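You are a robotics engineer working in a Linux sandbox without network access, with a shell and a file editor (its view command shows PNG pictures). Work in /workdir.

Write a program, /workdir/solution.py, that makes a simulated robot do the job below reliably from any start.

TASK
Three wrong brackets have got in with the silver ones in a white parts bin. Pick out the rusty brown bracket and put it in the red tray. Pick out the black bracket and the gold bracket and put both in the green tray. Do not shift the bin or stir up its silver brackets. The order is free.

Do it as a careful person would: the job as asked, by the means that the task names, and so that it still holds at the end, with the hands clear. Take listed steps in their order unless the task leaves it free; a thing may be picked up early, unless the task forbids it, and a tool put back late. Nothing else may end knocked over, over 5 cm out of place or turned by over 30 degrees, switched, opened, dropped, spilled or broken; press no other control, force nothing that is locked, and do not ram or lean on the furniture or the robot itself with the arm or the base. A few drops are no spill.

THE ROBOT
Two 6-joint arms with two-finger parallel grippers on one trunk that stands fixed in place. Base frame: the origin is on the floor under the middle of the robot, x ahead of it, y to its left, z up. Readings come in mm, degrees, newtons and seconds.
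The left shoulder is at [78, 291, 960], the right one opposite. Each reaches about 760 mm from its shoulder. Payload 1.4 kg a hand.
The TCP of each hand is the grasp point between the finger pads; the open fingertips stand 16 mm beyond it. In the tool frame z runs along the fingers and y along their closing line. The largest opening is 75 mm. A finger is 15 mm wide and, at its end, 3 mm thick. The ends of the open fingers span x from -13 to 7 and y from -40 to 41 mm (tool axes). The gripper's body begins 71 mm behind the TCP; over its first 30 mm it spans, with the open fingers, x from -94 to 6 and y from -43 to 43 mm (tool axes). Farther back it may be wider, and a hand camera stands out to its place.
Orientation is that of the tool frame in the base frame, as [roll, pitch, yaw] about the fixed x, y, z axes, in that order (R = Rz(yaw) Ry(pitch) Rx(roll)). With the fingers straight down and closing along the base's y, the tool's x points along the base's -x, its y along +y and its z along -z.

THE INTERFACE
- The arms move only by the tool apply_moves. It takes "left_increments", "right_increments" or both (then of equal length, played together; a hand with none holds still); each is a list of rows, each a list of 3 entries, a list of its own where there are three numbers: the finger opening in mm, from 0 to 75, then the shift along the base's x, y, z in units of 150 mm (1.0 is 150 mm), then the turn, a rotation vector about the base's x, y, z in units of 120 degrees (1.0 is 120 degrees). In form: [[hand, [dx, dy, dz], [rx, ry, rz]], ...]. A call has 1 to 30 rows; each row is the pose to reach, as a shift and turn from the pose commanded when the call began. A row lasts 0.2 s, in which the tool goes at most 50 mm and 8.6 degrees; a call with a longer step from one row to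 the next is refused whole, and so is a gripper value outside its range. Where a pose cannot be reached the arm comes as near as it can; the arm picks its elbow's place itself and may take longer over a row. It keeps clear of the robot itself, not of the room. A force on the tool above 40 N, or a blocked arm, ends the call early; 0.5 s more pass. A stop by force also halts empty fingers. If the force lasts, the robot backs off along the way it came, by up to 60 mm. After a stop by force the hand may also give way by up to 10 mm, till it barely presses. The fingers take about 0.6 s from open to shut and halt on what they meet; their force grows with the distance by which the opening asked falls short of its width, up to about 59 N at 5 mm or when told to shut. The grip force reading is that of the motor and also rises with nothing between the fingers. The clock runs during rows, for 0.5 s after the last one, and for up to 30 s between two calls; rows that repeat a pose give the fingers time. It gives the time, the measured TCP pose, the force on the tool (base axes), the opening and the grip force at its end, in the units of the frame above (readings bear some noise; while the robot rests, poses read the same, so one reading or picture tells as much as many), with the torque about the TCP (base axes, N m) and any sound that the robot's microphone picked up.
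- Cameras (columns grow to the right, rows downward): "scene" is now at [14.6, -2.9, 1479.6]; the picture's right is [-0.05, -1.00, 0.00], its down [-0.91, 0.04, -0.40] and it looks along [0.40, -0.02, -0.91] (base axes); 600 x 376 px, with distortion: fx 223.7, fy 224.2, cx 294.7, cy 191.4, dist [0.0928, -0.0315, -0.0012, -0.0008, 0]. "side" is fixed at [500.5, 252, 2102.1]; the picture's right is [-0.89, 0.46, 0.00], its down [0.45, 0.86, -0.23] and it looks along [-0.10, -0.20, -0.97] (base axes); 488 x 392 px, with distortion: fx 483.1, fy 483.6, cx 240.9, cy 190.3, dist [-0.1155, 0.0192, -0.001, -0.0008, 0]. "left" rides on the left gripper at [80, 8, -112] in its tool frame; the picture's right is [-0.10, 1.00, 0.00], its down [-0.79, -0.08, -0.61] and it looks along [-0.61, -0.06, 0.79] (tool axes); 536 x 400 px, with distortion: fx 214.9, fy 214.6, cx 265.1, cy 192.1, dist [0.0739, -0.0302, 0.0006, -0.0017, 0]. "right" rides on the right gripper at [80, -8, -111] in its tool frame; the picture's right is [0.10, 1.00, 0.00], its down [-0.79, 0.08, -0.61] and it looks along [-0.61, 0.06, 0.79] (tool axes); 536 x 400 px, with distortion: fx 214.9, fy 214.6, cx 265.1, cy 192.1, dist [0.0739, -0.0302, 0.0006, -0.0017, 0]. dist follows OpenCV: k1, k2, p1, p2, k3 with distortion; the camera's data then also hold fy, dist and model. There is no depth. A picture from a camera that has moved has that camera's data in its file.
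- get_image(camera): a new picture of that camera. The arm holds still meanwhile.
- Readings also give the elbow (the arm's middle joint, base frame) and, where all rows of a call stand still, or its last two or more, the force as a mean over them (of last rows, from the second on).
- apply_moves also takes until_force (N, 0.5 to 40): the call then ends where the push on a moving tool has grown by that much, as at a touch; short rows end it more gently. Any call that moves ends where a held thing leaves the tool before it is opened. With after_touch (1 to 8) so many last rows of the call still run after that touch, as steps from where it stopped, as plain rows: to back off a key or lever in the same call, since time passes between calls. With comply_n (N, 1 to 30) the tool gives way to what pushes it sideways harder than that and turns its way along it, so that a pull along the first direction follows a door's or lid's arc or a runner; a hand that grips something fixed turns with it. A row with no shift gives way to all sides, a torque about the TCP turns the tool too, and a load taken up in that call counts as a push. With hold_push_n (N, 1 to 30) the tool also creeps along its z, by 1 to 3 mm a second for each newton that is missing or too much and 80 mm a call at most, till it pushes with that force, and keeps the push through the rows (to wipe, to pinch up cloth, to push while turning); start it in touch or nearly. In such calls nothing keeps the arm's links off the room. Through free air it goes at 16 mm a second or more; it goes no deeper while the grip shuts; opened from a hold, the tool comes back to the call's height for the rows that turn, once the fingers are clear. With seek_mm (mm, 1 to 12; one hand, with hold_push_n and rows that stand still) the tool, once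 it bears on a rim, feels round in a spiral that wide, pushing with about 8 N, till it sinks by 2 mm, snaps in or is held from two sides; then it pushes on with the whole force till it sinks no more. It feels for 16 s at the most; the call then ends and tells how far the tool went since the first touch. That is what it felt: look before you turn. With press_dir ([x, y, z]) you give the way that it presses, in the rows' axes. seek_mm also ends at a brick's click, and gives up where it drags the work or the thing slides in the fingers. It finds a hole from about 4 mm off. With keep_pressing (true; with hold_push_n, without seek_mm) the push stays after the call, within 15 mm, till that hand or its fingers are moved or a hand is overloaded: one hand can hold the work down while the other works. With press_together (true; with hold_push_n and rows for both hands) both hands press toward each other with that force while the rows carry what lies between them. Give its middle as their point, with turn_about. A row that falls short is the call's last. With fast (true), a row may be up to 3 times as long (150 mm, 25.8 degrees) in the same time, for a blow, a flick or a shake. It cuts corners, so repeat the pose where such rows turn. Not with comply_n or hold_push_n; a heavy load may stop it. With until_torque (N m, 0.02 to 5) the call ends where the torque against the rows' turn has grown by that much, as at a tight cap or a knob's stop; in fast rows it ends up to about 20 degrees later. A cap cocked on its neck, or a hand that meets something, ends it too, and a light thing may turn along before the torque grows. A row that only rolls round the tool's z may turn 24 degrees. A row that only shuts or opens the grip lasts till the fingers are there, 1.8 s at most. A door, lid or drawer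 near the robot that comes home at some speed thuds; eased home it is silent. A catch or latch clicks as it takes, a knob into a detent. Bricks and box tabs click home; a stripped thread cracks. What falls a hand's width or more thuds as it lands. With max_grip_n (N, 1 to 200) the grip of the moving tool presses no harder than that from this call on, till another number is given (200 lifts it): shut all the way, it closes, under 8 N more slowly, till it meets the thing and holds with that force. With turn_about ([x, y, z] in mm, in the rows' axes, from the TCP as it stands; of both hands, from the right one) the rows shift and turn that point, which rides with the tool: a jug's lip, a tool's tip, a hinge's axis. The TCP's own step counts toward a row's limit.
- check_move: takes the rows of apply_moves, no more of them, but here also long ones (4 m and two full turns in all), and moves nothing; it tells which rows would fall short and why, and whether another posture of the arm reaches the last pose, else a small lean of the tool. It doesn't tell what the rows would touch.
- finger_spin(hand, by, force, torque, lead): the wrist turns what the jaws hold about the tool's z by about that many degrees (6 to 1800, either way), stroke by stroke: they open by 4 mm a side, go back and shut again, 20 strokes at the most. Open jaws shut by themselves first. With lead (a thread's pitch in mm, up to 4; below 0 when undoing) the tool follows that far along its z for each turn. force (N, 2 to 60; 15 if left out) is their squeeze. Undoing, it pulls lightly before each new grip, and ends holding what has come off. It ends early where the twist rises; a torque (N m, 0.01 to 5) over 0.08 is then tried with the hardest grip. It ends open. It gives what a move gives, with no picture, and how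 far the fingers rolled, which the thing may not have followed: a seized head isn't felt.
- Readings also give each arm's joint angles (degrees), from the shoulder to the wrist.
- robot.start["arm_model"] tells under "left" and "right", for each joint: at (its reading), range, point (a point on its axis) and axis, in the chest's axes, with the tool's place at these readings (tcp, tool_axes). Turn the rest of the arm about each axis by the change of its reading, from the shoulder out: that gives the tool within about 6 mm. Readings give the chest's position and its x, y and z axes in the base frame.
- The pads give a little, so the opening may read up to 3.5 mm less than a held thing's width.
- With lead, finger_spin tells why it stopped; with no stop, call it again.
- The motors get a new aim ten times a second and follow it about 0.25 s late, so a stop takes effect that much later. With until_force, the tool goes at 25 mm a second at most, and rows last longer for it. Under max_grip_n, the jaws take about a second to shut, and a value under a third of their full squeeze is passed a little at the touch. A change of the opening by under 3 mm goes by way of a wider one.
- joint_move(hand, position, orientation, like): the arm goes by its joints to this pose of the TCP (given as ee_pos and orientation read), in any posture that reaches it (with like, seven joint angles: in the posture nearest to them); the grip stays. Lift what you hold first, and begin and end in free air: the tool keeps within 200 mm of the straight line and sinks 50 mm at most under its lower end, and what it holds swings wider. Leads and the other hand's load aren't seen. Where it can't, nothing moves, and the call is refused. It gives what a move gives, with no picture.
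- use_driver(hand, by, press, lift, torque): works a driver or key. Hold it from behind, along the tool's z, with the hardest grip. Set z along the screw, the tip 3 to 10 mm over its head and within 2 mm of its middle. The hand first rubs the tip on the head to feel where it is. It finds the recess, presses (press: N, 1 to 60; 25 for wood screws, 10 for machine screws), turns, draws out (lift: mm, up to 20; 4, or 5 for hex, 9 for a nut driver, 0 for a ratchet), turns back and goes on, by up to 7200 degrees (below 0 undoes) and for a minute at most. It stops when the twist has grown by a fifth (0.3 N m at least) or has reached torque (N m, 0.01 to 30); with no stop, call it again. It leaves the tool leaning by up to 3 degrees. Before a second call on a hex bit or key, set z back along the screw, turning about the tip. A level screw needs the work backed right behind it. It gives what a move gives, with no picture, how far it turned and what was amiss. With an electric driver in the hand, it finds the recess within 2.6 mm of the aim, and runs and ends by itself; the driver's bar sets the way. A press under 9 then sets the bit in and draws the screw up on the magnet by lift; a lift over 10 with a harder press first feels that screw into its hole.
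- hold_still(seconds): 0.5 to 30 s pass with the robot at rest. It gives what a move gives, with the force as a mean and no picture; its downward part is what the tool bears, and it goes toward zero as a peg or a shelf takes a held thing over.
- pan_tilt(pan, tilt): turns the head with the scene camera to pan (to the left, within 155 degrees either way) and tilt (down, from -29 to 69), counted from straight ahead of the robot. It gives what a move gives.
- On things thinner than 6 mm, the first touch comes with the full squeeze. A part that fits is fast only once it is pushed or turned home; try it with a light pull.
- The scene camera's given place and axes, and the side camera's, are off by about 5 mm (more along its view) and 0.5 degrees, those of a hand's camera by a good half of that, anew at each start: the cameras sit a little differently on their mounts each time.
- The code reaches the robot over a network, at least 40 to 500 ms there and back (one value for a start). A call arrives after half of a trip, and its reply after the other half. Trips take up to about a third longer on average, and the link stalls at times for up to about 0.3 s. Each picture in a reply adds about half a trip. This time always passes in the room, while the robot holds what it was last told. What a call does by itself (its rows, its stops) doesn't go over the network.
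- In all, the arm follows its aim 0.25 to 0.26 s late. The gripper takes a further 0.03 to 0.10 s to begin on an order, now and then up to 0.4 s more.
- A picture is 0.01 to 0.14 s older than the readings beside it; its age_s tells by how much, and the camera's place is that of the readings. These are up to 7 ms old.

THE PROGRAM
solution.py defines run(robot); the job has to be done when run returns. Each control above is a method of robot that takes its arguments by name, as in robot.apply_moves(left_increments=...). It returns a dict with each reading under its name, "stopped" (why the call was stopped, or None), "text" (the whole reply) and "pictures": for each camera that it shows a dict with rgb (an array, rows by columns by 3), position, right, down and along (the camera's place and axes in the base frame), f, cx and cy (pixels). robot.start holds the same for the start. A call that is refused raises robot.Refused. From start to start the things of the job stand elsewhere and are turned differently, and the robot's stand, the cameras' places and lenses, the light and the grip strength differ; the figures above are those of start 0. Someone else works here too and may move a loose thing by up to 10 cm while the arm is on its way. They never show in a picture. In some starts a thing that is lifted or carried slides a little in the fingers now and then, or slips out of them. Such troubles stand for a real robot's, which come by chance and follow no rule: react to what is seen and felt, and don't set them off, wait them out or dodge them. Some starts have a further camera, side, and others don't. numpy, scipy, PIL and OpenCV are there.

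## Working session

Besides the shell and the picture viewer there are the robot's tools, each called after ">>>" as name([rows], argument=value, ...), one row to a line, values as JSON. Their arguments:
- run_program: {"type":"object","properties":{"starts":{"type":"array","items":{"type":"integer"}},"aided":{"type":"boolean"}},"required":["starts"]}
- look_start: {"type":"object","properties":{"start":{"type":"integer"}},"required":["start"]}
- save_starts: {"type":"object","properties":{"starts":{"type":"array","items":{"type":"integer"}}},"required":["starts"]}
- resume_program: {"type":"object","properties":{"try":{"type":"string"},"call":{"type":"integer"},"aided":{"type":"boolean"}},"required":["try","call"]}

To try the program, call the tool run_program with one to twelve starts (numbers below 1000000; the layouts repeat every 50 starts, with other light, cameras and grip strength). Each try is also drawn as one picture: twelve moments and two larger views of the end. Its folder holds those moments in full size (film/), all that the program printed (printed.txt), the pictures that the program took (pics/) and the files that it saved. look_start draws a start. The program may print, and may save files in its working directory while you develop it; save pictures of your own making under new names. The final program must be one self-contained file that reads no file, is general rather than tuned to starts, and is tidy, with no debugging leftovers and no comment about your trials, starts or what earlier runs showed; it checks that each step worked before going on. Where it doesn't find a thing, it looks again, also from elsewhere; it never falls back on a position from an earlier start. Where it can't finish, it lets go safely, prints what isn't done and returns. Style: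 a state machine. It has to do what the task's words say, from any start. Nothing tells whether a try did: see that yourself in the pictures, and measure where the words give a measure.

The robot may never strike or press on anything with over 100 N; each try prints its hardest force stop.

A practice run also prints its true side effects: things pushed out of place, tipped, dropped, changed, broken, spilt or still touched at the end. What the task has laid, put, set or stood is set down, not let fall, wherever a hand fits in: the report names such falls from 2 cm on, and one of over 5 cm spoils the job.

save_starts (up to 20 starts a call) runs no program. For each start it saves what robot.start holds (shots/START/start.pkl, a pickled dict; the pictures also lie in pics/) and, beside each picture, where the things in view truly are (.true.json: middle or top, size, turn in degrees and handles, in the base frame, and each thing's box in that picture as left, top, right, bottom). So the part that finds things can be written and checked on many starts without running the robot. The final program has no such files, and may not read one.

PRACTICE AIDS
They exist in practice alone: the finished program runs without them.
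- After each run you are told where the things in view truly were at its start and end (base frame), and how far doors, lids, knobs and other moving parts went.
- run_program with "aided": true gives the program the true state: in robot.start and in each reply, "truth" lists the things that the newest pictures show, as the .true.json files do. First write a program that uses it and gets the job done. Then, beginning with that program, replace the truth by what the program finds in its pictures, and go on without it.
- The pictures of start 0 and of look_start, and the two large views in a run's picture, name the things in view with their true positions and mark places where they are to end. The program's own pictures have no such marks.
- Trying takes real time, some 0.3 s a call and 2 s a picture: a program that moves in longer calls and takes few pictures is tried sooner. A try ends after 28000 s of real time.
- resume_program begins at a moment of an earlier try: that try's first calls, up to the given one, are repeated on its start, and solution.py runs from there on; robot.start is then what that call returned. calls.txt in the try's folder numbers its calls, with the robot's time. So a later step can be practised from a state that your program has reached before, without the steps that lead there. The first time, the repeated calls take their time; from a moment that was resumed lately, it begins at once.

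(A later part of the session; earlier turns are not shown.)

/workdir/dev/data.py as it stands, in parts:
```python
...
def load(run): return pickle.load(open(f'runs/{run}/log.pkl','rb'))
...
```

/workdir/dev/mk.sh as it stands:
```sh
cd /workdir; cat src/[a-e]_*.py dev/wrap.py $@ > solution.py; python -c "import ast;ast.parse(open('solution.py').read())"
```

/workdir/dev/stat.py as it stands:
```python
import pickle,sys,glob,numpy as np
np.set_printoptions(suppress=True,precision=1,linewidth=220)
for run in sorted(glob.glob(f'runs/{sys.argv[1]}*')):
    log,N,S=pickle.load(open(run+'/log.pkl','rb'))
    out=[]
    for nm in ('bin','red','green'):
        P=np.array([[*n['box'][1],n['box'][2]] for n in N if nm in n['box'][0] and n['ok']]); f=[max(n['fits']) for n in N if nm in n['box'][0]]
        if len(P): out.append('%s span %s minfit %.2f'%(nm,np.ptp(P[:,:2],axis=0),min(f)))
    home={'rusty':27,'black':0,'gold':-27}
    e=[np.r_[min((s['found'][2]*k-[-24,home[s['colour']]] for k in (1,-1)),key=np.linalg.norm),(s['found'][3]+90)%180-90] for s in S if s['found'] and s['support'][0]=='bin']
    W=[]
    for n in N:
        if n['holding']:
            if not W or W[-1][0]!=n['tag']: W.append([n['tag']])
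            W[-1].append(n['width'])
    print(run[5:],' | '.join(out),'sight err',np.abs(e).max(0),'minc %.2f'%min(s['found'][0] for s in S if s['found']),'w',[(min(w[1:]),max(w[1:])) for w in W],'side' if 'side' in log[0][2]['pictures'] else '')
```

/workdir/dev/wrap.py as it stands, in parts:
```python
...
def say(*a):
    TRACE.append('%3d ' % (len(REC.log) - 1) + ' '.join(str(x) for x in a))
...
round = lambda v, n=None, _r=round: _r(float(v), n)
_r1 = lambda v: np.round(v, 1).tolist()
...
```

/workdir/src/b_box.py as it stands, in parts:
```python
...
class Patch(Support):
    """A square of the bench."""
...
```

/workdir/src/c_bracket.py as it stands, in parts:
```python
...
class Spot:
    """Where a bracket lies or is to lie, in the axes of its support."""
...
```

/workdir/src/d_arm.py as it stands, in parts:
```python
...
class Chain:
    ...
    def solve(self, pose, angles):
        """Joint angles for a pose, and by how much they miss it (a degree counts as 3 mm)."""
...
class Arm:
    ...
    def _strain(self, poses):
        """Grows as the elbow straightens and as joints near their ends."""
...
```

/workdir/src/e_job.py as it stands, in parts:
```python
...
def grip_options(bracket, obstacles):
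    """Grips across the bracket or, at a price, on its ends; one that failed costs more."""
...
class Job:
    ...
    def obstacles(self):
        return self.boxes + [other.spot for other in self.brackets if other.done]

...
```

```bash
cd /workdir && export PYTHONPATH=$PYTHONPATH:dev && python dev/stat.py 017 && cat dev/data.py | head -80 && cat > dev/mkhook.py <<'E'
# python dev/mkhook.py start:scenario ...   -> dev/hook.py
import sys,pickle
T={}
for a in sys.argv[1:]:
    s,sc=a.split(':',1); st=pickle.load(open(f'shots/{s}/start.pkl','rb'))
    T[str([round(float(v)) for v in list(st['left_ee_pos'])+list(st['right_ee_pos'])])]=sc
open('dev/hook.py','w').write('SCEN = %r\n'%T + '''
import sys as _sys
def _in(name):
    f = _sys._getframe()
    while f:
        if f.f_code.co_name == name: return True
        f = f.f_back
class _Faulty:
    def __init__(s, r):
        s._r = r; s.Refused = r.Refused; s.start = dict(r.start)
        key = min(SCEN, key=lambda k: np.abs(np.array(eval(k)) - np.r_[r.start['left_ee_pos'], r.start['right_ee_pos']]).sum())
        s.todo = [x.split(',') for x in SCEN[key].split('+')]
        print('scenario', s.todo)
        if ['noside'] in s.todo: s.start['pictures'] = {k: v for k, v in r.start['pictures'].items() if k != 'side'}
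    def __getattr__(s, n): return getattr(s._r, n)
    def apply_moves(s, **k):
        job = globals().get('JOB')
        for t in list(s.todo):
            if len(t) < 4 or job.bracket.colour != t[1] or not _in(t[2]): continue
            if t[0] == 'slip' and job.arm.holding and _in('move'):
                s.todo.remove(t); (key, rows), = k.items(); n = max(1, int(round(float(t[3]) * len(rows))))
                s._r.apply_moves(**{key: rows[:n]})
                z = [0, 0, 0]
                o = s._r.apply_moves(**{key: [[26, z, z]] * 2 + [[0, z, z]]})
                say('   INJECTED slip', _r1(job.arm.tip)); return dict(o, stopped='the held thing left the tool')
            if t[0] in ('tray', 'bin'):
                s.todo.remove(t); box = job.bin if t[0] == 'bin' else job.bracket.tray
                box.xy = box.xy + [float(t[3]), float(t[4])]; box.yaw += float(t[5]); say('   INJECTED shift', box.name)
        return s._r.apply_moves(**k)
_run1 = run
def run(robot): _run1(_Faulty(robot))
''')
E
python dev/mkhook.py 0:slip,rusty,grip,0.4 1:slip,black,grip,1.0 2:slip,gold,carry,0.6 3:slip,black,carry,0.6 4:slip,rusty,carry,0.6 5:slip,rusty,lower,0.2 6:tray,rusty,grip,70,70,20+tray,gold,grip,-60,80,-15 8:bin,rusty,choose,60,-60,15+bin,gold,release,-50,70,0+noside 28:noside+slip,black,lower,1.0 && sh dev/mk.sh dev/hook.py
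```

```text
017_start328 bin span [4.6 3.9] minfit 0.86 | red span [0.7 1.9] minfit 0.89 | green span [3.7 2.8] minfit 0.83 sight err [ 4.6  0.6 17.1] minc 0.68 w [(13.7, 13.7), (13.3, 13.3), (13.4, 13.4)] side
017_start337 bin span [ 2.3 18.4] minfit 0.91 | red span [0.7 0.8] minfit 0.88 | green span [2. 4.] minfit 0.93 sight err [3.1 0.5 3.3] minc 0.76 w [(13.4, 13.4), (13.6, 13.6), (13.8, 13.8)] side
017_start402 bin span [12.6 23.7] minfit 0.86 | red span [1.2 1.3] minfit 0.94 | green span [3.2 6.6] minfit 0.78 sight err [5.8 0.6 2.6] minc 0.82 w [(13.4, 13.4), (13.5, 13.5), (13.2, 13.2)] side
017_start408 bin span [3.  8.9] minfit 0.82 | red span [0.4 1.9] minfit 0.93 | green span [2.1 2.3] minfit 0.83 sight err [5.8 0.7 2.1] minc 0.82 w [(13.3, 13.3), (13.6, 13.6), (13.5, 13.5)] side
017_start411 bin span [6.4 4.7] minfit 0.92 | red span [1.5 3.4] minfit 0.95 | green span [2.2 1.5] minfit 0.92 sight err [6.3 0.5 3.7] minc 0.79 w [(13.4, 13.4), (13.4, 13.4), (13.6, 13.6)] side
017_start415 bin span [4.2 5.5] minfit 0.89 | red span [0.5 2.9] minfit 0.91 | green span [1.6 5.5] minfit 0.93 sight err [1.4 0.8 2.1] minc 0.76 w [(13.4, 13.4), (13.7, 13.7), (13.3, 13.3)] side
017_start427 bin span [ 6.8 13.9] minfit 0.80 | red span [0.9 2.6] minfit 0.79 | green span [1.7 4.2] minfit 0.94 sight err [8.5 0.3 3.8] minc 0.79 w [(13.8, 13.8), (13.5, 13.5), (13.5, 13.5)] side
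017_start437 bin span [ 2.6 19.4] minfit 0.91 | red span [0.8 2.6] minfit 0.97 | green span [2.9 3.6] minfit 0.90 sight err [5.  0.8 5.3] minc 0.78 w [(13.3, 13.3), (13.5, 13.5), (13.5, 13.5)] side
import pickle,sys,glob,time
exec(''.join(open(f).read() for f in sorted(glob.glob('src/[a-e]_*.py'))))
np.set_printoptions(suppress=True,precision=1,linewidth=200)
def load(run): return pickle.load(open(f'runs/{run}/log.pkl','rb'))
def mkbox(name,xy,yaw,boxes=()):
    b=Bin('bin') if name=='bin' else Patch(xy,[mkbox(*x) for x in boxes]) if name=='bench' else Tray('green' if name in('pass tray','green tray') else 'red')
    b.xy,b.yaw=xy,yaw; return b
def noteview(log,n):
    v=View(log[n['i']][2]['pictures'][n['side']]); tool=Pose(*n['pose']); v.pose=tool@Pose(*n['mount'])
    v.clear-=cv2.dilate(v.covered_by(*map(tool.place,hand_parts(n['width']))),np.ones((3,3),np.uint8))
    return v,mkbox(*n['box'])
def sightview(log,s):
    v=View(log[s['i']][2]['pictures'][s['side']]); tool=Pose(*s['tool']); v.pose=Pose(*s['pose'])
    v.clear-=cv2.dilate(v.covered_by(*map(tool.place,hand_parts(s['width']))),np.ones((3,3),np.uint8))
    return v,mkbox(*s['support'],s['boxes'])
NAMES={'rusty':'rusty bracket','gold':'yellow zinc bracket','black':'black bracket'}
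def tile(ims,w,path='dev/m.png'):
    ims=list(ims)
    while len(ims)%w: ims.append(ims[0]*0)
    cv2.imwrite(path,np.vstack([np.hstack(ims[i:i+w]) for i in range(0,len(ims),w)]))
def big(v,k=3,gain=1.0): return cv2.resize(np.clip(v.rgb[...,::-1]*gain,0,255).astype(np.uint8),None,fx=k,fy=k,interpolation=cv2.INTER_CUBIC)
def dots(im,px,k,col,r=1):
    for p in px: cv2.circle(im,tuple(np.round((p+0.5)*k-0.5).astype(int).tolist()),r,col,-1)
def crop(im,c,w,h):
    x=int(np.clip(c[0]-w/2,0,im.shape[1]-w)); y=int(np.clip(c[1]-h/2,0,im.shape[0]-h)); return im[y:y+h,x:x+w].copy()
def drawfit(v,b,k=3):
    cam=b.frame.inverse()@v.pose; f=EdgeFit(v,b.channel(v),cam,cam.at,[1e-3]*6,b.LEAST_STEP); e=b.edges(cam)
    marks,normals,vis,found=f._measure(e,2); px=v.pixels(cam.local(e[:,:3])); miss=np.abs(((px-marks)*normals).sum(1))
    im=big(v,k,1.3); good=found&(miss<1)
    dots(im,px[good],k,(0,255,0)); dots(im,px[vis&~good&(e[:,6]!=0)],k,(0,0,255),2); dots(im,px[vis&~good&(e[:,6]==0)],k,(255,255,0))
    return im,px.mean(0)*k
_M=[]; _match=match
def match(*a,**k):
    o=_match(*a,**k); _M.append(o); return o
def sightc(br,v,b,near=None):
    old=b.LEAST_CONTRAST; b.LEAST_CONTRAST=0; _M.clear(); f=br.sight(v,b,near); b.LEAST_CONTRAST=old
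    return f,(max(m.contrast for m in _M if m.xy is f.xy) if f else 0)
```

>>> run_program(starts=[0,1,2,3,4,5,6,8,28], aided=true)

```text
start 0: the program ran to its end; ended at 174 s after 104 calls; force stops 0; side effects: none; picture: runs/018_start0/film.png
truly, at the start (base frame, mm): black bracket middle [426.0, 20.0, 824.0], turned 0.0 degrees; pass tray middle [391.0, 257.0, 794.0], turned 125.0 degrees; yellow zinc bracket middle [426.0, -7.0, 824.0], turned 0.0 degrees; rusty bracket middle [426.0, 47.0, 824.0], turned 0.0 degrees; reject tray middle [428.0, -223.0, 794.0], turned 8.0 degrees; steel bracket middle [474.0, -19.0, 826.0], turned -13.0 degrees; steel bracket middle [473.0, -2.0, 829.0], turned 153.0 degrees; steel bracket middle [472.0, 1.0, 829.0], turned 153.0 degrees; steel bracket middle [474.0, 57.0, 824.0], turned -179.0 degrees; white parts bin middle [450.0, 20.0, 813.0], turned -90.0 degrees; steel bracket middle [475.0, 12.0, 827.0], turned 165.0 degrees; steel bracket middle [478.0, 41.0, 824.0], turned 177.0 degrees; steel bracket middle [492.0, 3.0, 831.0], turned 85.0 degrees; steel bracket middle [485.0, 26.0, 826.0], turned -93.0 degrees; steel bracket middle [621.0, 274.0, 784.0], turned -26.0 degrees; steel bracket middle [621.0, 340.0, 783.0], turned 8.0 degrees
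truly, at the end (base frame, mm): black bracket middle [398.0, 236.0, 789.0], turned 12.0 degrees; pass tray middle [391.0, 257.0, 794.0], turned 125.0 degrees; yellow zinc bracket middle [373.0, 270.0, 788.0], turned -8.0 degrees; rusty bracket middle [428.0, -225.0, 788.0], turned 11.0 degrees; reject tray middle [428.0, -223.0, 794.0], turned 8.0 degrees
truly, parts that move: lamp button slides from 0 (shut) to 2 (open) mm: -0 at the start, -0 to -0 on the way, -0 at the end
scenario [['slip', 'rusty', 'grip', '0.4']]
SETBACK 21 grip rusty the right arm stopped short (the held thing left the tool)
calls 104 cpu 26 done [True, True, True]

start 1: the program ran to its end; ended at 186 s after 116 calls; force stops 0; side effects: none; picture: runs/018_start1/film.png
truly, at the start (base frame, mm): black bracket middle [426.0, 70.0, 824.0], turned 0.0 degrees; pass tray middle [466.0, 313.0, 794.0], turned -46.0 degrees; yellow zinc bracket middle [426.0, 43.0, 824.0], turned 0.0 degrees; rusty bracket middle [426.0, 97.0, 824.0], turned 0.0 degrees; reject tray middle [511.0, -165.0, 794.0], turned 83.0 degrees; steel bracket middle [474.0, 107.0, 824.0], turned -179.0 degrees; steel bracket middle [478.0, 91.0, 824.0], turned 177.0 degrees; white parts bin middle [450.0, 70.0, 813.0], turned -90.0 degrees; steel bracket middle [467.0, 62.0, 824.0], turned 117.0 degrees; steel bracket middle [475.0, 62.0, 827.0], turned 165.0 degrees; steel bracket middle [472.0, 51.0, 829.0], turned 153.0 degrees; steel bracket middle [485.0, 76.0, 826.0], turned -93.0 degrees; steel bracket middle [473.0, 48.0, 829.0], turned 153.0 degrees; steel bracket middle [492.0, 53.0, 831.0], turned 85.0 degrees; steel bracket middle [474.0, 31.0, 826.0], turned -13.0 degrees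; steel bracket middle [621.0, 324.0, 784.0], turned -26.0 degrees
truly, at the end (base frame, mm): black bracket middle [480.0, 297.0, 789.0], turned 21.0 degrees; pass tray middle [466.0, 313.0, 794.0], turned -46.0 degrees; yellow zinc bracket middle [446.0, 325.0, 788.0], turned 0.0 degrees; rusty bracket middle [511.0, -166.0, 788.0], turned 0.0 degrees; reject tray middle [511.0, -165.0, 794.0], turned 83.0 degrees
truly, parts that move: lamp button slides from 0 (shut) to 2 (open) mm: -0 at the start, -0 to -0 on the way, -0 at the end
scenario [['slip', 'black', 'grip', '1.0']]
SETBACK 85 grip black the left arm stopped short (the held thing left the tool)
calls 116 cpu 32 done [True, True, True]

start 2: the program ran to its end; ended at 219 s after 105 calls; force stops 0; side effects: none; picture: runs/018_start2/film.png
truly, at the start (base frame, mm): black bracket middle [476.0, -30.0, 824.0], turned 0.0 degrees; pass tray middle [529.0, 153.0, 794.0], turned 12.0 degrees; yellow zinc bracket middle [476.0, -57.0, 824.0], turned 0.0 degrees; rusty bracket middle [476.0, -3.0, 824.0], turned 0.0 degrees; reject tray middle [491.0, -188.0, 794.0], turned 51.0 degrees; steel bracket middle [524.0, -69.0, 826.0], turned -13.0 degrees; steel bracket middle [523.0, -52.0, 829.0], turned 153.0 degrees; steel bracket middle [522.0, -49.0, 829.0], turned 153.0 degrees; steel bracket middle [517.0, -38.0, 824.0], turned 117.0 degrees; white parts bin middle [500.0, -30.0, 813.0], turned -90.0 degrees; steel bracket middle [525.0, -38.0, 827.0], turned 165.0 degrees; steel bracket middle [542.0, -47.0, 831.0], turned 85.0 degrees; steel bracket middle [535.0, -24.0, 826.0], turned -93.0 degrees; steel bracket middle [528.0, -9.0, 824.0], turned 177.0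 degrees; steel bracket middle [524.0, 7.0, 824.0], turned -179.0 degrees
truly, at the end (base frame, mm): black bracket middle [550.0, 160.0, 788.0], turned 3.0 degrees; pass tray middle [529.0, 153.0, 794.0], turned 12.0 degrees; yellow zinc bracket middle [531.0, 50.0, 784.0], turned -9.0 degrees; rusty bracket middle [489.0, -187.0, 788.0], turned -26.0 degrees; reject tray middle [491.0, -188.0, 794.0], turned 51.0 degrees
scenario [['slip', 'gold', 'carry', '0.6']]
SETBACK 56 carry gold the left arm stopped short (the held thing left the tool)
SETBACK 61 approach gold the left arm can't grip it
SETBACK 73 approach gold the right arm can't grip it
Not done: the gold bracket is not known to be in the green tray. the right arm can't grip it
calls 105 cpu 29 done [True, False, True]

start 3: the program ran to its end; ended at 225 s after 120 calls; force stops 0; side effects: none; picture: runs/018_start3/film.png
truly, at the start (base frame, mm): black bracket middle [426.0, 70.0, 824.0], turned 0.0 degrees; pass tray middle [439.0, 355.0, 794.0], turned 162.0 degrees; yellow zinc bracket middle [426.0, 43.0, 824.0], turned 0.0 degrees; rusty bracket middle [426.0, 97.0, 824.0], turned 0.0 degrees; reject tray middle [390.0, -174.0, 794.0], turned 156.0 degrees; steel bracket middle [474.0, 107.0, 824.0], turned -179.0 degrees; steel bracket middle [474.0, 31.0, 826.0], turned -13.0 degrees; steel bracket middle [477.0, 32.0, 824.0], turned -11.0 degrees; steel bracket middle [473.0, 48.0, 829.0], turned 153.0 degrees; steel bracket middle [472.0, 51.0, 829.0], turned 153.0 degrees; steel bracket middle [478.0, 91.0, 824.0], turned 177.0 degrees; steel bracket middle [467.0, 62.0, 824.0], turned 117.0 degrees; white parts bin middle [450.0, 70.0, 813.0], turned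 -90.0 degrees; steel bracket middle [475.0, 62.0, 827.0], turned 165.0 degrees; steel bracket middle [485.0, 76.0, 826.0], turned -93.0 degrees; steel bracket middle [492.0, 53.0, 831.0], turned 85.0 degrees
truly, at the end (base frame, mm): black bracket middle [463.0, 348.0, 789.0], turned -15.0 degrees; pass tray middle [439.0, 355.0, 794.0], turned 162.0 degrees; yellow zinc bracket middle [417.0, 361.0, 788.0], turned 6.0 degrees; rusty bracket middle [388.0, -175.0, 788.0], turned 61.0 degrees; reject tray middle [390.0, -174.0, 794.0], turned 156.0 degrees
scenario [['slip', 'black', 'carry', '0.6']]
SETBACK 87 carry black the left arm stopped short (the held thing left the tool)
calls 120 cpu 31 done [True, True, True]

start 4: the program ran to its end; ended at 198 s after 110 calls; force stops 0; side effects: none; picture: runs/018_start4/film.png
truly, at the start (base frame, mm): black bracket middle [426.0, 20.0, 824.0], turned 0.0 degrees; pass tray middle [379.0, 201.0, 794.0], turned -144.0 degrees; yellow zinc bracket middle [426.0, -7.0, 824.0], turned 0.0 degrees; rusty bracket middle [426.0, 47.0, 824.0], turned 0.0 degrees; reject tray middle [479.0, -135.0, 794.0], turned -130.0 degrees; steel bracket middle [474.0, 57.0, 824.0], turned -179.0 degrees; steel bracket middle [474.0, -19.0, 826.0], turned -13.0 degrees; steel bracket middle [478.0, 41.0, 824.0], turned 177.0 degrees; steel bracket middle [473.0, -2.0, 829.0], turned 153.0 degrees; steel bracket middle [472.0, 1.0, 829.0], turned 153.0 degrees; steel bracket middle [477.0, -18.0, 824.0], turned -11.0 degrees; steel bracket middle [467.0, 12.0, 824.0], turned 117.0 degrees; white parts bin middle [450.0, 20.0, 813.0], turned -90.0 degrees; steel bracket middle [475.0, 12.0, 827.0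], turned 165.0 degrees; steel bracket middle [485.0, 26.0, 826.0], turned -93.0 degrees; steel bracket middle [492.0, 3.0, 831.0], turned 85.0 degrees
truly, at the end (base frame, mm): black bracket middle [398.0, 214.0, 789.0], turned -39.0 degrees; pass tray middle [379.0, 201.0, 794.0], turned -144.0 degrees; yellow zinc bracket middle [358.0, 194.0, 788.0], turned -18.0 degrees; rusty bracket middle [478.0, -138.0, 788.0], turned -152.0 degrees; reject tray middle [478.0, -136.0, 794.0], turned -130.0 degrees
scenario [['slip', 'rusty', 'carry', '0.6']]
SETBACK 23 carry rusty the right arm stopped short (the held thing left the tool)
calls 110 cpu 28 done [True, True, True]

start 5: the program ran to its end; ended at 221 s after 125 calls; force stops 0; side effects: none; picture: runs/018_start5/film.png
truly, at the start (base frame, mm): black bracket middle [526.0, 20.0, 824.0], turned 0.0 degrees; pass tray middle [642.0, 174.0, 794.0], turned -35.0 degrees; yellow zinc bracket middle [526.0, -7.0, 824.0], turned 0.0 degrees; rusty bracket middle [526.0, 47.0, 824.0], turned 0.0 degrees; reject tray middle [448.0, -213.0, 794.0], turned -150.0 degrees; steel bracket middle [574.0, 57.0, 824.0], turned -179.0 degrees; white parts bin middle [550.0, 20.0, 813.0], turned -90.0 degrees; steel bracket middle [578.0, 41.0, 824.0], turned 177.0 degrees; steel bracket middle [567.0, 12.0, 824.0], turned 117.0 degrees; steel bracket middle [575.0, 12.0, 827.0], turned 165.0 degrees; steel bracket middle [585.0, 26.0, 826.0], turned -93.0 degrees; steel bracket middle [573.0, -2.0, 829.0], turned 153.0 degrees; steel bracket middle [574.0, -19.0, 826.0], turned -13.0 degrees; steel bracket middle [592.0, 3.0, 831.0], turned 85.0 degrees
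truly, at the end (base frame, mm): black bracket middle [625.0, 186.0, 788.0], turned -35.0 degrees; pass tray middle [642.0, 174.0, 794.0], turned -35.0 degrees; yellow zinc bracket middle [668.0, 164.0, 789.0], turned -11.0 degrees; rusty bracket middle [445.0, -221.0, 788.0], turned 10.0 degrees; reject tray middle [449.0, -218.0, 794.0], turned -149.0 degrees
truly, parts that move: lamp button slides from 0 (shut) to 2 (open) mm: -0 at the start, -0 to -0 on the way, -0 at the end; right cupboard left door turns from 0 (shut) to 100 (open) degrees: 0 at the start, 0 to 0 on the way, 0 at the end
scenario [['slip', 'rusty', 'lower', '0.2']]
SETBACK 28 lower rusty the right arm stopped short (the held thing left the tool)
calls 125 cpu 37 done [True, True, True]

start 6: the program ran to its end; ended at 160 s after 96 calls; force stops 0; side effects: none; picture: runs/018_start6/film.png
truly, at the start (base frame, mm): black bracket middle [426.0, 20.0, 824.0], turned 0.0 degrees; pass tray middle [470.0, 308.0, 794.0], turned 102.0 degrees; yellow zinc bracket middle [426.0, -7.0, 824.0], turned 0.0 degrees; rusty bracket middle [426.0, 47.0, 824.0], turned 0.0 degrees; reject tray middle [437.0, -139.0, 794.0], turned -73.0 degrees; steel bracket middle [474.0, -19.0, 826.0], turned -13.0 degrees; steel bracket middle [472.0, 1.0, 829.0], turned 153.0 degrees; steel bracket middle [473.0, -2.0, 829.0], turned 153.0 degrees; steel bracket middle [467.0, 12.0, 824.0], turned 117.0 degrees; white parts bin middle [450.0, 20.0, 813.0], turned -90.0 degrees; steel bracket middle [475.0, 12.0, 827.0], turned 165.0 degrees; steel bracket middle [474.0, 57.0, 824.0], turned -179.0 degrees; steel bracket middle [492.0, 3.0, 831.0], turned 85.0 degrees; steel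 bracket middle [478.0, 41.0, 824.0], turned 177.0 degrees; steel bracket middle [485.0, 26.0, 826.0], turned -93.0 degrees; steel bracket middle [621.0, 274.0, 784.0], turned -26.0 degrees
truly, at the end (base frame, mm): black bracket middle [460.0, 328.0, 788.0], turned 0.0 degrees; pass tray middle [470.0, 308.0, 794.0], turned 102.0 degrees; yellow zinc bracket middle [473.0, 286.0, 788.0], turned 1.0 degrees; rusty bracket middle [438.0, -137.0, 789.0], turned 25.0 degrees; reject tray middle [437.0, -139.0, 794.0], turned -73.0 degrees
truly, parts that move: sample button slides from 0 (shut) to 2 (open) mm: -0 at the start, -0 to -0 on the way, -0 at the end; tare button slides from 0 (shut) to 2 (open) mm: -0 at the start, -0 to -0 on the way, -0 at the end; scale power button slides from 0 (shut) to 2 (open) mm: -0 at the start, -0 to -0 on the way, -0 at the end
scenario [['tray', 'rusty', 'grip', '70', '70', '20'], ['tray', 'gold', 'grip', '-60', '80', '-15']]
SETBACK 27 carry rusty the red tray was not where it had been seen
calls 97 cpu 26 done [True, True, True]

start 8: the program ran to its end; ended at 170 s after 92 calls; force stops 0; side effects: none; picture: runs/018_start8/film.png
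truly, at the start (base frame, mm): black bracket middle [526.0, 20.0, 824.0], turned 0.0 degrees; pass tray middle [471.0, 257.0, 794.0], turned 136.0 degrees; yellow zinc bracket middle [526.0, -7.0, 824.0], turned 0.0 degrees; rusty bracket middle [526.0, 47.0, 824.0], turned 0.0 degrees; reject tray middle [474.0, -217.0, 794.0], turned -113.0 degrees; steel bracket middle [574.0, 57.0, 824.0], turned -179.0 degrees; white parts bin middle [550.0, 20.0, 813.0], turned -90.0 degrees; steel bracket middle [574.0, -19.0, 826.0], turned -13.0 degrees; steel bracket middle [573.0, -2.0, 829.0], turned 153.0 degrees; steel bracket middle [567.0, 12.0, 824.0], turned 117.0 degrees; steel bracket middle [578.0, 41.0, 824.0], turned 177.0 degrees; steel bracket middle [575.0, 12.0, 827.0], turned 165.0 degrees; steel bracket middle [585.0, 26.0, 826.0], turned -93.0 degrees; steel bracket middle [592.0, 3.0, 831.0], turned 85.0 degrees
truly, at the end (base frame, mm): black bracket middle [457.0, 270.0, 788.0], turned -6.0 degrees; pass tray middle [471.0, 257.0, 794.0], turned 136.0 degrees; yellow zinc bracket middle [491.0, 246.0, 788.0], turned -2.0 degrees; rusty bracket middle [479.0, -220.0, 788.0], turned -8.0 degrees; reject tray middle [474.0, -217.0, 794.0], turned -113.0 degrees
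truly, parts that move: right cupboard left door turns from 0 (shut) to 100 (open) degrees: 0 at the start, 0 to 0 on the way, 0 at the end
scenario [['bin', 'rusty', 'choose', '60', '-60', '15'], ['bin', 'gold', 'release', '-50', '70', '0'], ['noside']]
calls 93 cpu 28 done [True, True, True]

start 28: the program ran to its end; ended at 190 s after 117 calls; force stops 0; side effects: none; picture: runs/018_start28/film.png
truly, at the start (base frame, mm): black bracket middle [287.0, 315.0, 824.0], turned 45.0 degrees; pass tray middle [136.0, 537.0, 794.0], turned -118.0 degrees; yellow zinc bracket middle [306.0, 296.0, 824.0], turned 45.0 degrees; rusty bracket middle [268.0, 334.0, 824.0], turned 45.0 degrees; reject tray middle [409.0, 93.0, 794.0], turned 132.0 degrees; steel bracket middle [334.0, 334.0, 829.0], turned -162.0 degrees; steel bracket middle [322.0, 339.0, 824.0], turned 162.0 degrees; steel bracket middle [336.0, 333.0, 829.0], turned -162.0 degrees; steel bracket middle [327.0, 345.0, 827.0], turned -150.0 degrees; steel bracket middle [295.0, 376.0, 824.0], turned -134.0 degrees; steel bracket middle [309.0, 366.0, 824.0], turned -138.0 degrees; steel bracket middle [324.0, 361.0, 826.0], turned -48.0 degrees; steel bracket middle [346.0, 350.0, 831.0], turned 130.0 degrees; steel bracket middle [349.0, 322.0, 826.0], turned 32.0 degrees; steel bracket middle [350.0, 325.0, 824.0], turned 34.0 degrees; white parts bin middle [304.0, 332.0, 813.0], turned -45.0 degrees
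truly, at the end (base frame, mm): black bracket middle [150.0, 557.0, 789.0], turned 78.0 degrees; pass tray middle [138.0, 538.0, 794.0], turned -118.0 degrees; yellow zinc bracket middle [129.0, 516.0, 788.0], turned 75.0 degrees; rusty bracket middle [408.0, 96.0, 788.0], turned -27.0 degrees; reject tray middle [409.0, 93.0, 794.0], turned 132.0 degrees; steel bracket middle [295.0, 376.0, 824.0], turned -134.0 degrees; steel bracket middle [309.0, 367.0, 824.0], turned -138.0 degrees; steel bracket middle [325.0, 361.0, 826.0], turned -48.0 degrees; steel bracket middle [327.0, 345.0, 827.0], turned -150.0 degrees; steel bracket middle [346.0, 350.0, 831.0], turned 131.0 degrees; white parts bin middle [304.0, 332.0, 813.0], turned -45.0 degrees; steel bracket middle [349.0, 322.0, 826.0], turned 32.0 degrees; steel bracket middle [246.0, 633.0, 784.0], turned 19.0 degrees; steel bracket middle [336.0, 619.0, 784.0], turned -40.0 degrees; steel bracket middle [198.0, 680.0, 783.0], turned 53.0 degrees; steel bracket middle [357.0, 711.0, 784.0], turned -30.0 degrees
truly, parts that move: right cupboard left door turns from 0 (shut) to 100 (open) degrees: 0 at the start, 0 to 0 on the way, 0 at the end
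scenario [['noside'], ['slip', 'black', 'lower', '1.0']]
SETBACK 88 lower black the left arm stopped short (the held thing left the tool)
calls 117 cpu 31 done [True, True, True]
```

```bash
cd /workdir && grep -n "" runs/018_start2/trace.txt | sed -n '/INJECTED/,$p' | cut -c1-210 | head -50; echo; sed -n '/INJECTED/,$p' runs/018_start5/trace.txt | cut -c1-200 | head -48
```

```text
55: 54    INJECTED slip [466.8, -77.4, 890.1]
56: 55    STOP the held thing left the tool ["left joints allow a turn about the tool's z of: [140.0, -100.0]", 'heard: thud']
57: 55 SETBACK the left arm stopped short (the held thing left the tool)
58: 55 RECOVER gold left w 0.0
59: 56 CHOOSE gold left w 0.0
60: 56 LOOK_OUT gold left w 0.0
61: 57    look 135 cost [14.2] [409.6, 94.9, 888.0] lean 35.0
62: 59 INSPECT gold left w 75.1
63: 60    locate green tray True [0.44, 0.44, 0.44, 0.67] box [560.2, 144.9] 10.3  tip [-158.0, -22.9, 101.1] lvl [1.4, 4.5] -19.1 J [30.3, 4.2, 120.9, 13.7, 89.9, 1.2] F [2.4, -2.8, 1.0]
64: 60    sight gold bench False 0.72 (True, [3.9, -2.9], -15.2)
65: 60 APPROACH gold left w 75.1
66: 60    plan NONE 22
67: 60 SETBACK the left arm can't grip it
68: 60 RECOVER gold left w 75.1
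69: 61 CHOOSE gold left w 75.1
70: 62 LOOK_OUT gold right w 22.4
71: 63    look 135 cost [19.7] [443.8, -11.5, 968.0] lean 25.0
72: 65 INSPECT gold right w 74.7
73: 66    locate bin True [1.0] box [503.5, -29.5] 2.8 m0.53 tip [-60.6, 20.9, 147.9] lvl [1.6, -1.0] 5.2 J [36.7, 37.4, 54.7, 65.8, 89.4, 1.2] F [-3.5, -2.4, -1.3]
74: 66    sight gold bench False 0.0 None
75: 66 LOOK_OUT gold right w 74.7
76: 67    look 111 cost [25.2] [422.8, 23.4, 888.0] lean 35.0
77: 68 INSPECT gold right w 74.7
78: 69    sight gold bench False 0.78 (False, [2.1, 10.9], -10.3)
79: 69 LOOK_OUT gold right w 74.7
80: 70    look 93 cost [9.2] [404.1, 43.1, 928.0] lean 25.0
81: 71 INSPECT gold right w 74.7
82: 72    locate bin True [1.0] box [506.6, -30.0] 2.8 m0.53 tip [-99.5, 79.4, 107.4] lvl [2.1, -1.6] 4.3 J [47.7, 40.8, 57.9, 63.6, 106.5, 38.3] F [-2.4, -4.6, -1.9]
83: 72    sight gold bench False 0.76 (True, [4.9, 14.2], -5.9)
84: 72 APPROACH gold right w 74.7
85: 72    plan NONE 14
86: 72 SETBACK the right arm can't grip it
87: 72 RECOVER gold right w 74.7
88: 73 CHOOSE gold right w 74.7
89: 75 LOOK_OUT black left w 75.1
90: 76    look 135 cost [3.2] [484.8, 0.8, 928.0] lean 25.0
91: 77 INSPECT black left w 75.1
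92: 78    locate bin True [1.0] box [496.5, -48.9] -1.3 m0.53 tip [-14.1, 50.2, 117.0] lvl [2.6, 6.2] -11.8 J [33.6, 42.3, 50.9, 60.8, 77.7, -30.7] F [-2.2, 1.9, -0.5]
93: 78    sight black bin False 0.75 (True, [-24.4, 0.4], 1.0)
94: 78 APPROACH black left w 75.1
95: 79    plan 52 cost [4.1] bin [-24.4, 0.4] 1.0 yaw 0 lean 24 open 25
96: 81    locate bin True [1.0] box [494.3, -51.1] -1.3 m0.53 tip [-23.3, 3.9, 70.4] lvl [3.4, 5.3] -12.5 J [43.0, 47.3, 52.9, 54.9, 108.3, 39.3] F [-2.6, 2.6, 0.3]
97: 81    sight black bin True 0.87 (False, [-23.7, 0.3], 0.1)
98: 81 DESCEND black left w 25.0
99: 83    locate bin True [0.99] box [494.9, -50.7] -1.3 m0.53 tip [-27.6, 0.6, 28.2] lvl [3.6, 5.4] -12.7 J [43.0, 47.8, 61.3, 46.4, 106.6, 38.7] F [2.0, -1.7, 1.0]
100: 85    locate bin True [0.91] box [495.2, -50.1] -1.1 m0.53 tip [-25.6, -0.5, 14.1] lvl [3.5, 5.4] -12.5 J [42.9, 48.1, 64.3, 42.6, 106.9, 39.0] F [-1.5, 2.1, 1.3]
101: 87    locate bin True [0.85, 0.85] box [495.3, -49.9] -1.1 m0.53 tip [-27.3, 0.6, 0.1] lvl [3.4, 5.4] -12.5 J [42.9, 48.6, 66.5, 40.1, 106.7, 38.8] F [-4.3, 5.3, 1.5]
102: 87 GRIP black left w 25.0
103: 89 CARRY black left w 13.6
104: 90    plan 315 cost [6.3] green tray [-22.0, 0.0] -7.5 yaw 0 lean 24 open 25

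 26    INJECTED slip [443.4, -210.6, 890.8]
 27    STOP the held thing left the tool ["right joints allow a turn about the tool's z of: [120.0, -120.0]"]
 27 SETBACK the right arm stopped short (the held thing left the tool)
 27 RECOVER rusty right w 0.0
 28 CHOOSE rusty right w 0.0
 28 LOOK_OUT rusty right w 0.0
 29    look 135 cost [5.7] [436.8, -209.7, 888.0] lean 15.0
 31 INSPECT rusty right w 75.0
 32    locate red tray True [0.99] box [447.1, -212.2] 32.4  tip [-7.6, 6.9, 104.2] lvl [-0.7, -0.9] 1.6 J [13.5, 23.8, 92.0, 50.1, 90.5, 1.1] F [-6.2, -2.0, -1.2]
 32    sight rusty red tray False 0.96 (True, [5.2, -2.0], 160.5)
 32 APPROACH rusty right w 75.0
 33    plan 104 cost [1.8] red tray [5.2, -2.0] 160.5 yaw 180 lean 15 open 25
 35    locate red tray True [0.98] box [447.8, -215.7] 32.5  tip [3.5, 2.5, 103.5] lvl [-1.5, -0.9] 0.8 J [12.4, 26.4, 88.2, 51.3, 88.8, -0.6] F [-5.5, -0.3, -1.9]
 35    sight rusty red tray True 0.98 (True, [5.0, -2.0], 160.3)
 35 DESCEND rusty right w 25.3
 37    locate red tray True [0.91] box [447.7, -214.9] 32.4  tip [2.8, -0.9, 33.2] lvl [-1.2, -0.6] 2.0 J [11.8, 31.0, 98.3, 36.1, 88.4, -0.8] F [-1.1, 1.0, 1.8]
 37    sight rusty red tray True 0.99 (True, [5.2, -1.9], 161.4)
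 39    locate red tray True [0.92] box [448.0, -214.2] 32.5  tip [2.3, -0.5, 13.2] lvl [-0.8, -0.4] 2.3 J [11.9, 32.8, 100.6, 31.7, 88.1, -1.5] F [-0.2, 1.0, 2.2]
 39    sight rusty red tray True 0.79 (True, [4.6, -2.4], 161.6)
 41    locate red tray True [0.93] box [447.8, -213.1] 32.6  tip [2.6, -2.5, 0.6] lvl [-0.7, -0.6] 2.1 J [12.1, 34.2, 101.6, 29.1, 88.7, -1.9] F [0.2, -0.5, 2.3]
 41 GRIP rusty right w 25.3
 43 CARRY rusty right w 13.4
 44    plan 315 cost [2.3] red tray [0.0, 0.0] -20.0 yaw 0 lean 12 open 25
 46    locate red tray True [0.97] box [448.7, -219.1] 32.9  tip [-1.2, 5.9, 103.0] lvl [-1.4, -1.1] 1.0 J [12.2, 28.0, 86.0, 54.6, 89.1, -0.3] F [-4.9, -2.1, -0.3]
 46 LOWER rusty right w 13.4
 48    locate red tray True [0.92] box [448.3, -220.5] 32.7  tip [-1.4, 0.1, 36.5] lvl [-1.5, -0.8] 1.6 J [10.9, 32.7, 94.5, 41.5, 88.0, -1.9] F [-1.5, 1.0, 1.8]
 50    locate red tray True [0.9] box [448.7, -219.6] 32.8  tip [-1.8, -0.2, 15.7] lvl [-1.1, -0.7] 2.3 J [10.9, 34.5, 97.0, 37.0, 88.1, -1.4] F [0.2, -0.5, 2.6]
 51 RELEASE rusty right w 13.4
 53 INSPECT rusty right w 22.5
 54    locate red tray True [0.99] box [448.5, -219.5] 32.8  tip [-3.0, 0.1, 103.5] lvl [-1.5, -0.9] 0.8 J [11.1, 27.9, 85.8, 54.8, 88.5, -1.5] F [0.5, 0.4, -2.0]
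 54    sight rusty red tray False 0.96 (True, [-4.8, 0.3], -20.0)
 54 CHOOSE rusty right w 22.5
 55 LOOK_OUT gold left w 74.9
 56    look 135 cost [4.2] [493.0, 43.9, 968.0] lean 25.0
 58 INSPECT gold left w 74.9
 59    calib left True [83.2, 6.8, -114.1]
 59    locate bin True [1.0] box [549.4, 20.2] 1.9 m0.54 tip [-54.9, 25.6, 153.2] lvl [1.7, -0.7] 2.0 J [30.8, 42.6, 44.5, 67.9, 90.8, 1.2] F [-9.2, 5.7, -3.1]
 59    sight gold bin False 0.86 (False, [-23.9, -27.4], 1.2)
 59 LOOK_OUT gold left w 74.9
 60    look 135 cost [15.6] [502.9, 23.9, 888.0] lean 25.0
 61 INSPECT gold left w 74.9
 62    locate bin True [0.97] box [549.2, 21.5] 2.0 m0.54 tip [-46.3, 2.8, 68.8] lvl [1.5, -1.2] 0.2 J [29.5, 46.9, 55.9, 55.1, 74.8, -30.5] F [-3.4, 1.1, -0.4]
 62    sight gold bin False 0.84 (True, [-24.1, -27.1], 0.0)
 62 APPROACH gold left w 74.9
 63    plan 52 cost [14.6] bin [-24.1, -27.1] 0.0 yaw 0 lean 33 open 25
 65    locate bin True [0.99] box [549.0, 18.8] 1.8 m0.54 tip [-26.1, -24.7, 70.1] lvl [2.4, -0.2] -0.0 J [36.6, 50.6, 50.5, 52.0, 108.1, 34.6] F [0.1, 0.7, 0.8]
 65    sight gold bin True 0.95 (False, [-23.5, -27.1], -2.5)
 65 DESCEND gold left w 25.3
```

```bash
cd /workdir && export PYTHONPATH=$PYTHONPATH:dev && cat > dev/t41.py <<'E'
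from data import *
log,N,S=load('018_start2')
class R: Refused=Exception
r=R(); r.start=log[0][2]; job=Job(r)
job.bin.xy,job.bin.yaw=np.array([500.,-30]),0
job.all_boxes[2].xy,job.all_boxes[2].yaw=np.array([529.,153]),12
br=job.brackets[1]; br.spot=Spot(Patch(np.array([531.,50]),job.boxes),np.zeros(2),-9)
opts=grip_options(br,job.obstacles())
for arm in job.arms:
    print(arm.side,arm.chain.low,arm.chain.high)
    arm.reply=log[59][2]
    for c,poses,re in opts:
        a,m=arm.chain.solve(poses[1],arm.angles)
        print(' ',re.yaw,re.lean,re.opening,'%.1f'%c,'%.1f'%arm._strain(poses),a,'%.1f'%m)
E
python dev/t41.py
```

```text
left [-139.  -79.   22.  -79.   11. -109.] [164. 109. 166.  79. 169. 109.]
  90 6 45 27.7 inf [ 24.9  73.2  29.1  79.   95.8 106. ] 1.0
  90 9 45 37.3 inf [ 26.   77.4  22.   79.   98.6 107.2] 3.9
  90 12 45 45.3 inf [ 27.   72.5  30.3  79.  101.3 108.2] 6.5
  90 6 41 34.6 inf [ 24.9  73.2  29.1  79.   95.8 106. ] 1.0
  90 9 41 45.1 inf [ 26.   77.4  22.   79.   98.6 107.2] 3.9
  90 12 41 53.3 inf [ 27.   72.5  30.3  79.  101.3 108.2] 6.5
  270 33 45 46.9 inf [ 21.7  64.1  48.8  59.   57.9 -75. ] 0.0
  270 36 45 39.2 inf [ 20.6  63.5  50.8  57.4  54.9 -75.7] 0.0
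  270 39 45 36.4 inf [ 19.6  63.   52.5  55.9  51.8 -76.4] 0.0
  270 42 45 45.0 18.7 [ 18.6  62.8  54.   54.6  48.7 -77.1] 0.0
  270 33 41 53.8 inf [ 21.7  64.1  48.8  59.   57.9 -75. ] 0.0
  270 36 41 46.1 inf [ 20.6  63.5  50.8  57.4  54.9 -75.7] 0.0
  270 39 41 44.4 inf [ 19.6  63.   52.5  55.9  51.8 -76.4] 0.0
  270 42 41 53.0 18.7 [ 18.6  62.8  54.   54.6  48.7 -77.1] 0.0
right [-139.  -79.   22.  -79.   11. -109.] [164. 109. 166.  79. 169. 109.]
  90 6 45 27.7 inf [ 38.6  74.7  22.   68.4  86.1 -42.9] 153.1
  90 9 45 37.3 inf [ 38.   74.6  22.   67.9  84.  -42.9] 154.2
  90 12 45 45.3 inf [ 37.3  74.5  22.   67.3  81.9 -43. ] 155.7
  90 6 41 34.6 inf [ 38.6  74.7  22.   68.4  86.1 -42.9] 153.1
  90 9 41 45.1 inf [ 38.   74.6  22.   67.9  84.  -42.9] 154.2
  90 12 41 53.3 inf [ 37.3  74.5  22.   67.3  81.9 -43. ] 155.7
  270 33 45 46.9 inf [ 36.7  77.5  22.   77.1 111.3 109. ] 109.0
  270 36 45 39.2 inf [ 37.4  77.6  22.   77.2 113.8 109. ] 113.3
  270 39 45 36.4 inf [ 38.1  77.8  22.   77.3 116.2 109. ] 117.7
  270 42 45 45.0 inf [ 38.8  78.   22.   77.4 118.7 109. ] 122.0
  270 33 41 53.8 inf [ 36.7  77.5  22.   77.1 111.3 109. ] 109.0
  270 36 41 46.1 inf [ 37.4  77.6  22.   77.2 113.8 109. ] 113.3
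  270 39 41 44.4 inf [ 38.1  77.8  22.   77.3 116.2 109. ] 117.7
  270 42 41 53.0 inf [ 38.8  78.   22.   77.4 118.7 109. ] 122.0
```

>>> save_starts(starts=[999901,500012,123456,77777,31415,271828,8008,65536,900019,4321,10030,650003,1001,2002,3033,20020,300024,700007,850035,999939])

```text
shots/999901: start.pkl, pics/000_scene.true.json, pics/000_right.true.json, pics/000_left.true.json, pics/000_side.true.json
shots/500012: start.pkl, pics/000_scene.true.json, pics/000_right.true.json, pics/000_left.true.json, pics/000_side.true.json
shots/123456: start.pkl, pics/000_scene.true.json, pics/000_right.true.json, pics/000_left.true.json, pics/000_side.true.json
shots/77777: start.pkl, pics/000_scene.true.json, pics/000_right.true.json, pics/000_left.true.json, pics/000_side.true.json
shots/31415: start.pkl, pics/000_scene.true.json, pics/000_right.true.json, pics/000_left.true.json, pics/000_side.true.json
shots/271828: start.pkl, pics/000_scene.true.json, pics/000_right.true.json, pics/000_left.true.json, pics/000_side.true.json
shots/8008: start.pkl, pics/000_scene.true.json, pics/000_right.true.json, pics/000_left.true.json, pics/000_side.true.json
shots/65536: start.pkl, pics/000_scene.true.json, pics/000_right.true.json, pics/000_left.true.json, pics/000_side.true.json
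shots/900019: start.pkl, pics/000_scene.true.json, pics/000_right.true.json, pics/000_left.true.json, pics/000_side.true.json
shots/4321: start.pkl, pics/000_scene.true.json, pics/000_right.true.json, pics/000_left.true.json, pics/000_side.true.json
shots/10030: start.pkl, pics/000_scene.true.json, pics/000_right.true.json, pics/000_left.true.json, pics/000_side.true.json
shots/650003: start.pkl, pics/000_scene.true.json, pics/000_right.true.json, pics/000_left.true.json, pics/000_side.true.json
shots/1001: start.pkl, pics/000_scene.true.json, pics/000_right.true.json, pics/000_left.true.json, pics/000_side.true.json
shots/2002: start.pkl, pics/000_scene.true.json, pics/000_right.true.json, pics/000_left.true.json, pics/000_side.true.json
shots/3033: start.pkl, pics/000_scene.true.json, pics/000_right.true.json, pics/000_left.true.json, pics/000_side.true.json
shots/20020: start.pkl, pics/000_scene.true.json, pics/000_right.true.json, pics/000_left.true.json, pics/000_side.true.json
shots/300024: start.pkl, pics/000_scene.true.json, pics/000_right.true.json, pics/000_left.true.json, pics/000_side.true.json
shots/700007: start.pkl, pics/000_scene.true.json, pics/000_right.true.json, pics/000_left.true.json, pics/000_side.true.json
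shots/850035: start.pkl, pics/000_scene.true.json, pics/000_right.true.json, pics/000_left.true.json, pics/000_side.true.json
shots/999939: start.pkl, pics/000_scene.true.json, pics/000_right.true.json, pics/000_left.true.json, pics/000_side.true.json
```

```bash
cd /workdir && for r in runs/01[5678]_*; do echo -n "$(basename $r): "; sed -n '1,/CHOOSE/p' $r/trace.txt | grep seek | awk '{printf "%s:%s=%s ", $1, $3, ($3=="bin"?$4:$5)}'; echo; done
```

```text
015_start217: 6:bin=1.11 6:red=1.55 6:green=1.31 
015_start218: 6:bin=1.11 6:red=1.47 6:green=1.52 
015_start219: 6:bin=1.11 6:red=1.43 6:green=1.43 
015_start220: 6:bin=1.11 6:red=1.71 6:green=1.49 
015_start221: 6:bin=1.11 6:red=1.62 6:green=1.39 
015_start222: 6:bin=1.11 6:red=1.62 6:green=1.55 
015_start223: 6:bin=1.11 6:red=1.43 6:green=1.38 
015_start225: 6:bin=1.11 6:red=1.36 6:green=1.56 
015_start226: 6:bin=1.11 6:red=1.59 6:green=1.56 
015_start229: 6:bin=1.11 6:red=1.64 6:green=1.39 
015_start230: 6:bin=1.11 6:red=1.47 6:green=1.48 
015_start231: 6:bin=1.11 6:red=1.51 6:green=1.47 
016_start305: 6:bin=1.11 6:red=1.4 6:green=1.24 
016_start310: 6:bin=1.11 6:red=1.44 6:green=1.32 
016_start328: 6:bin=1.11 6:red=1.53 6:green=0.0 7:green=0.61 8:green=1.45 
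016_start332: 6:bin=1.11 6:red=1.54 6:green=1.51 
016_start333: 6:bin=1.11 6:red=1.37 6:green=1.53 
016_start334: 6:bin=1.11 6:red=1.37 6:green=1.45 
016_start335: 6:bin=1.11 6:red=1.51 6:green=1.4 
016_start336: 6:bin=1.11 6:red=1.47 6:green=1.38 
016_start337: 6:bin=1.11 6:red=1.73 6:green=1.48 
016_start338: 6:bin=1.11 6:red=1.57 6:green=1.36 
017_start328: 6:bin=1.11 6:red=1.51 6:green=0.0 7:green=0.6 8:green=1.37 
017_start337: 6:bin=1.11 6:red=1.73 6:green=1.49 
017_start402: 6:bin=1.11 6:red=1.5 6:green=1.52 
017_start408: 6:bin=1.11 6:red=1.57 6:green=1.47 
017_start411: 6:bin=1.11 6:red=1.39 6:green=1.48 
017_start415: 6:bin=1.11 6:red=1.58 6:green=1.29 
017_start427: 6:bin=1.11 6:red=1.43 6:green=1.5 
017_start437: 6:bin=1.11 6:red=1.71 6:green=1.54 
018_start0: 6:bin=1.11 6:red=1.44 6:green=1.5 
018_start1: 6:bin=1.11 6:red=1.47 6:green=1.49 
018_start2: 6:bin=1.11 6:red=1.44 6:green=1.47 
018_start28: 6:bin=1.11 6:red=1.54 6:green=0.0 7:green=1.48 
018_start3: 6:bin=1.11 6:red=1.69 6:green=1.35 
018_start4: 6:bin=1.11 6:red=1.46 6:green=1.58 
018_start5: 6:bin=1.11 6:red=1.4 6:green=1.15 
018_start6: 6:bin=1.11 6:red=1.49 6:green=1.42 
018_start8: 6:bin=1.11 6:red=1.56 6:green=1.42 
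```

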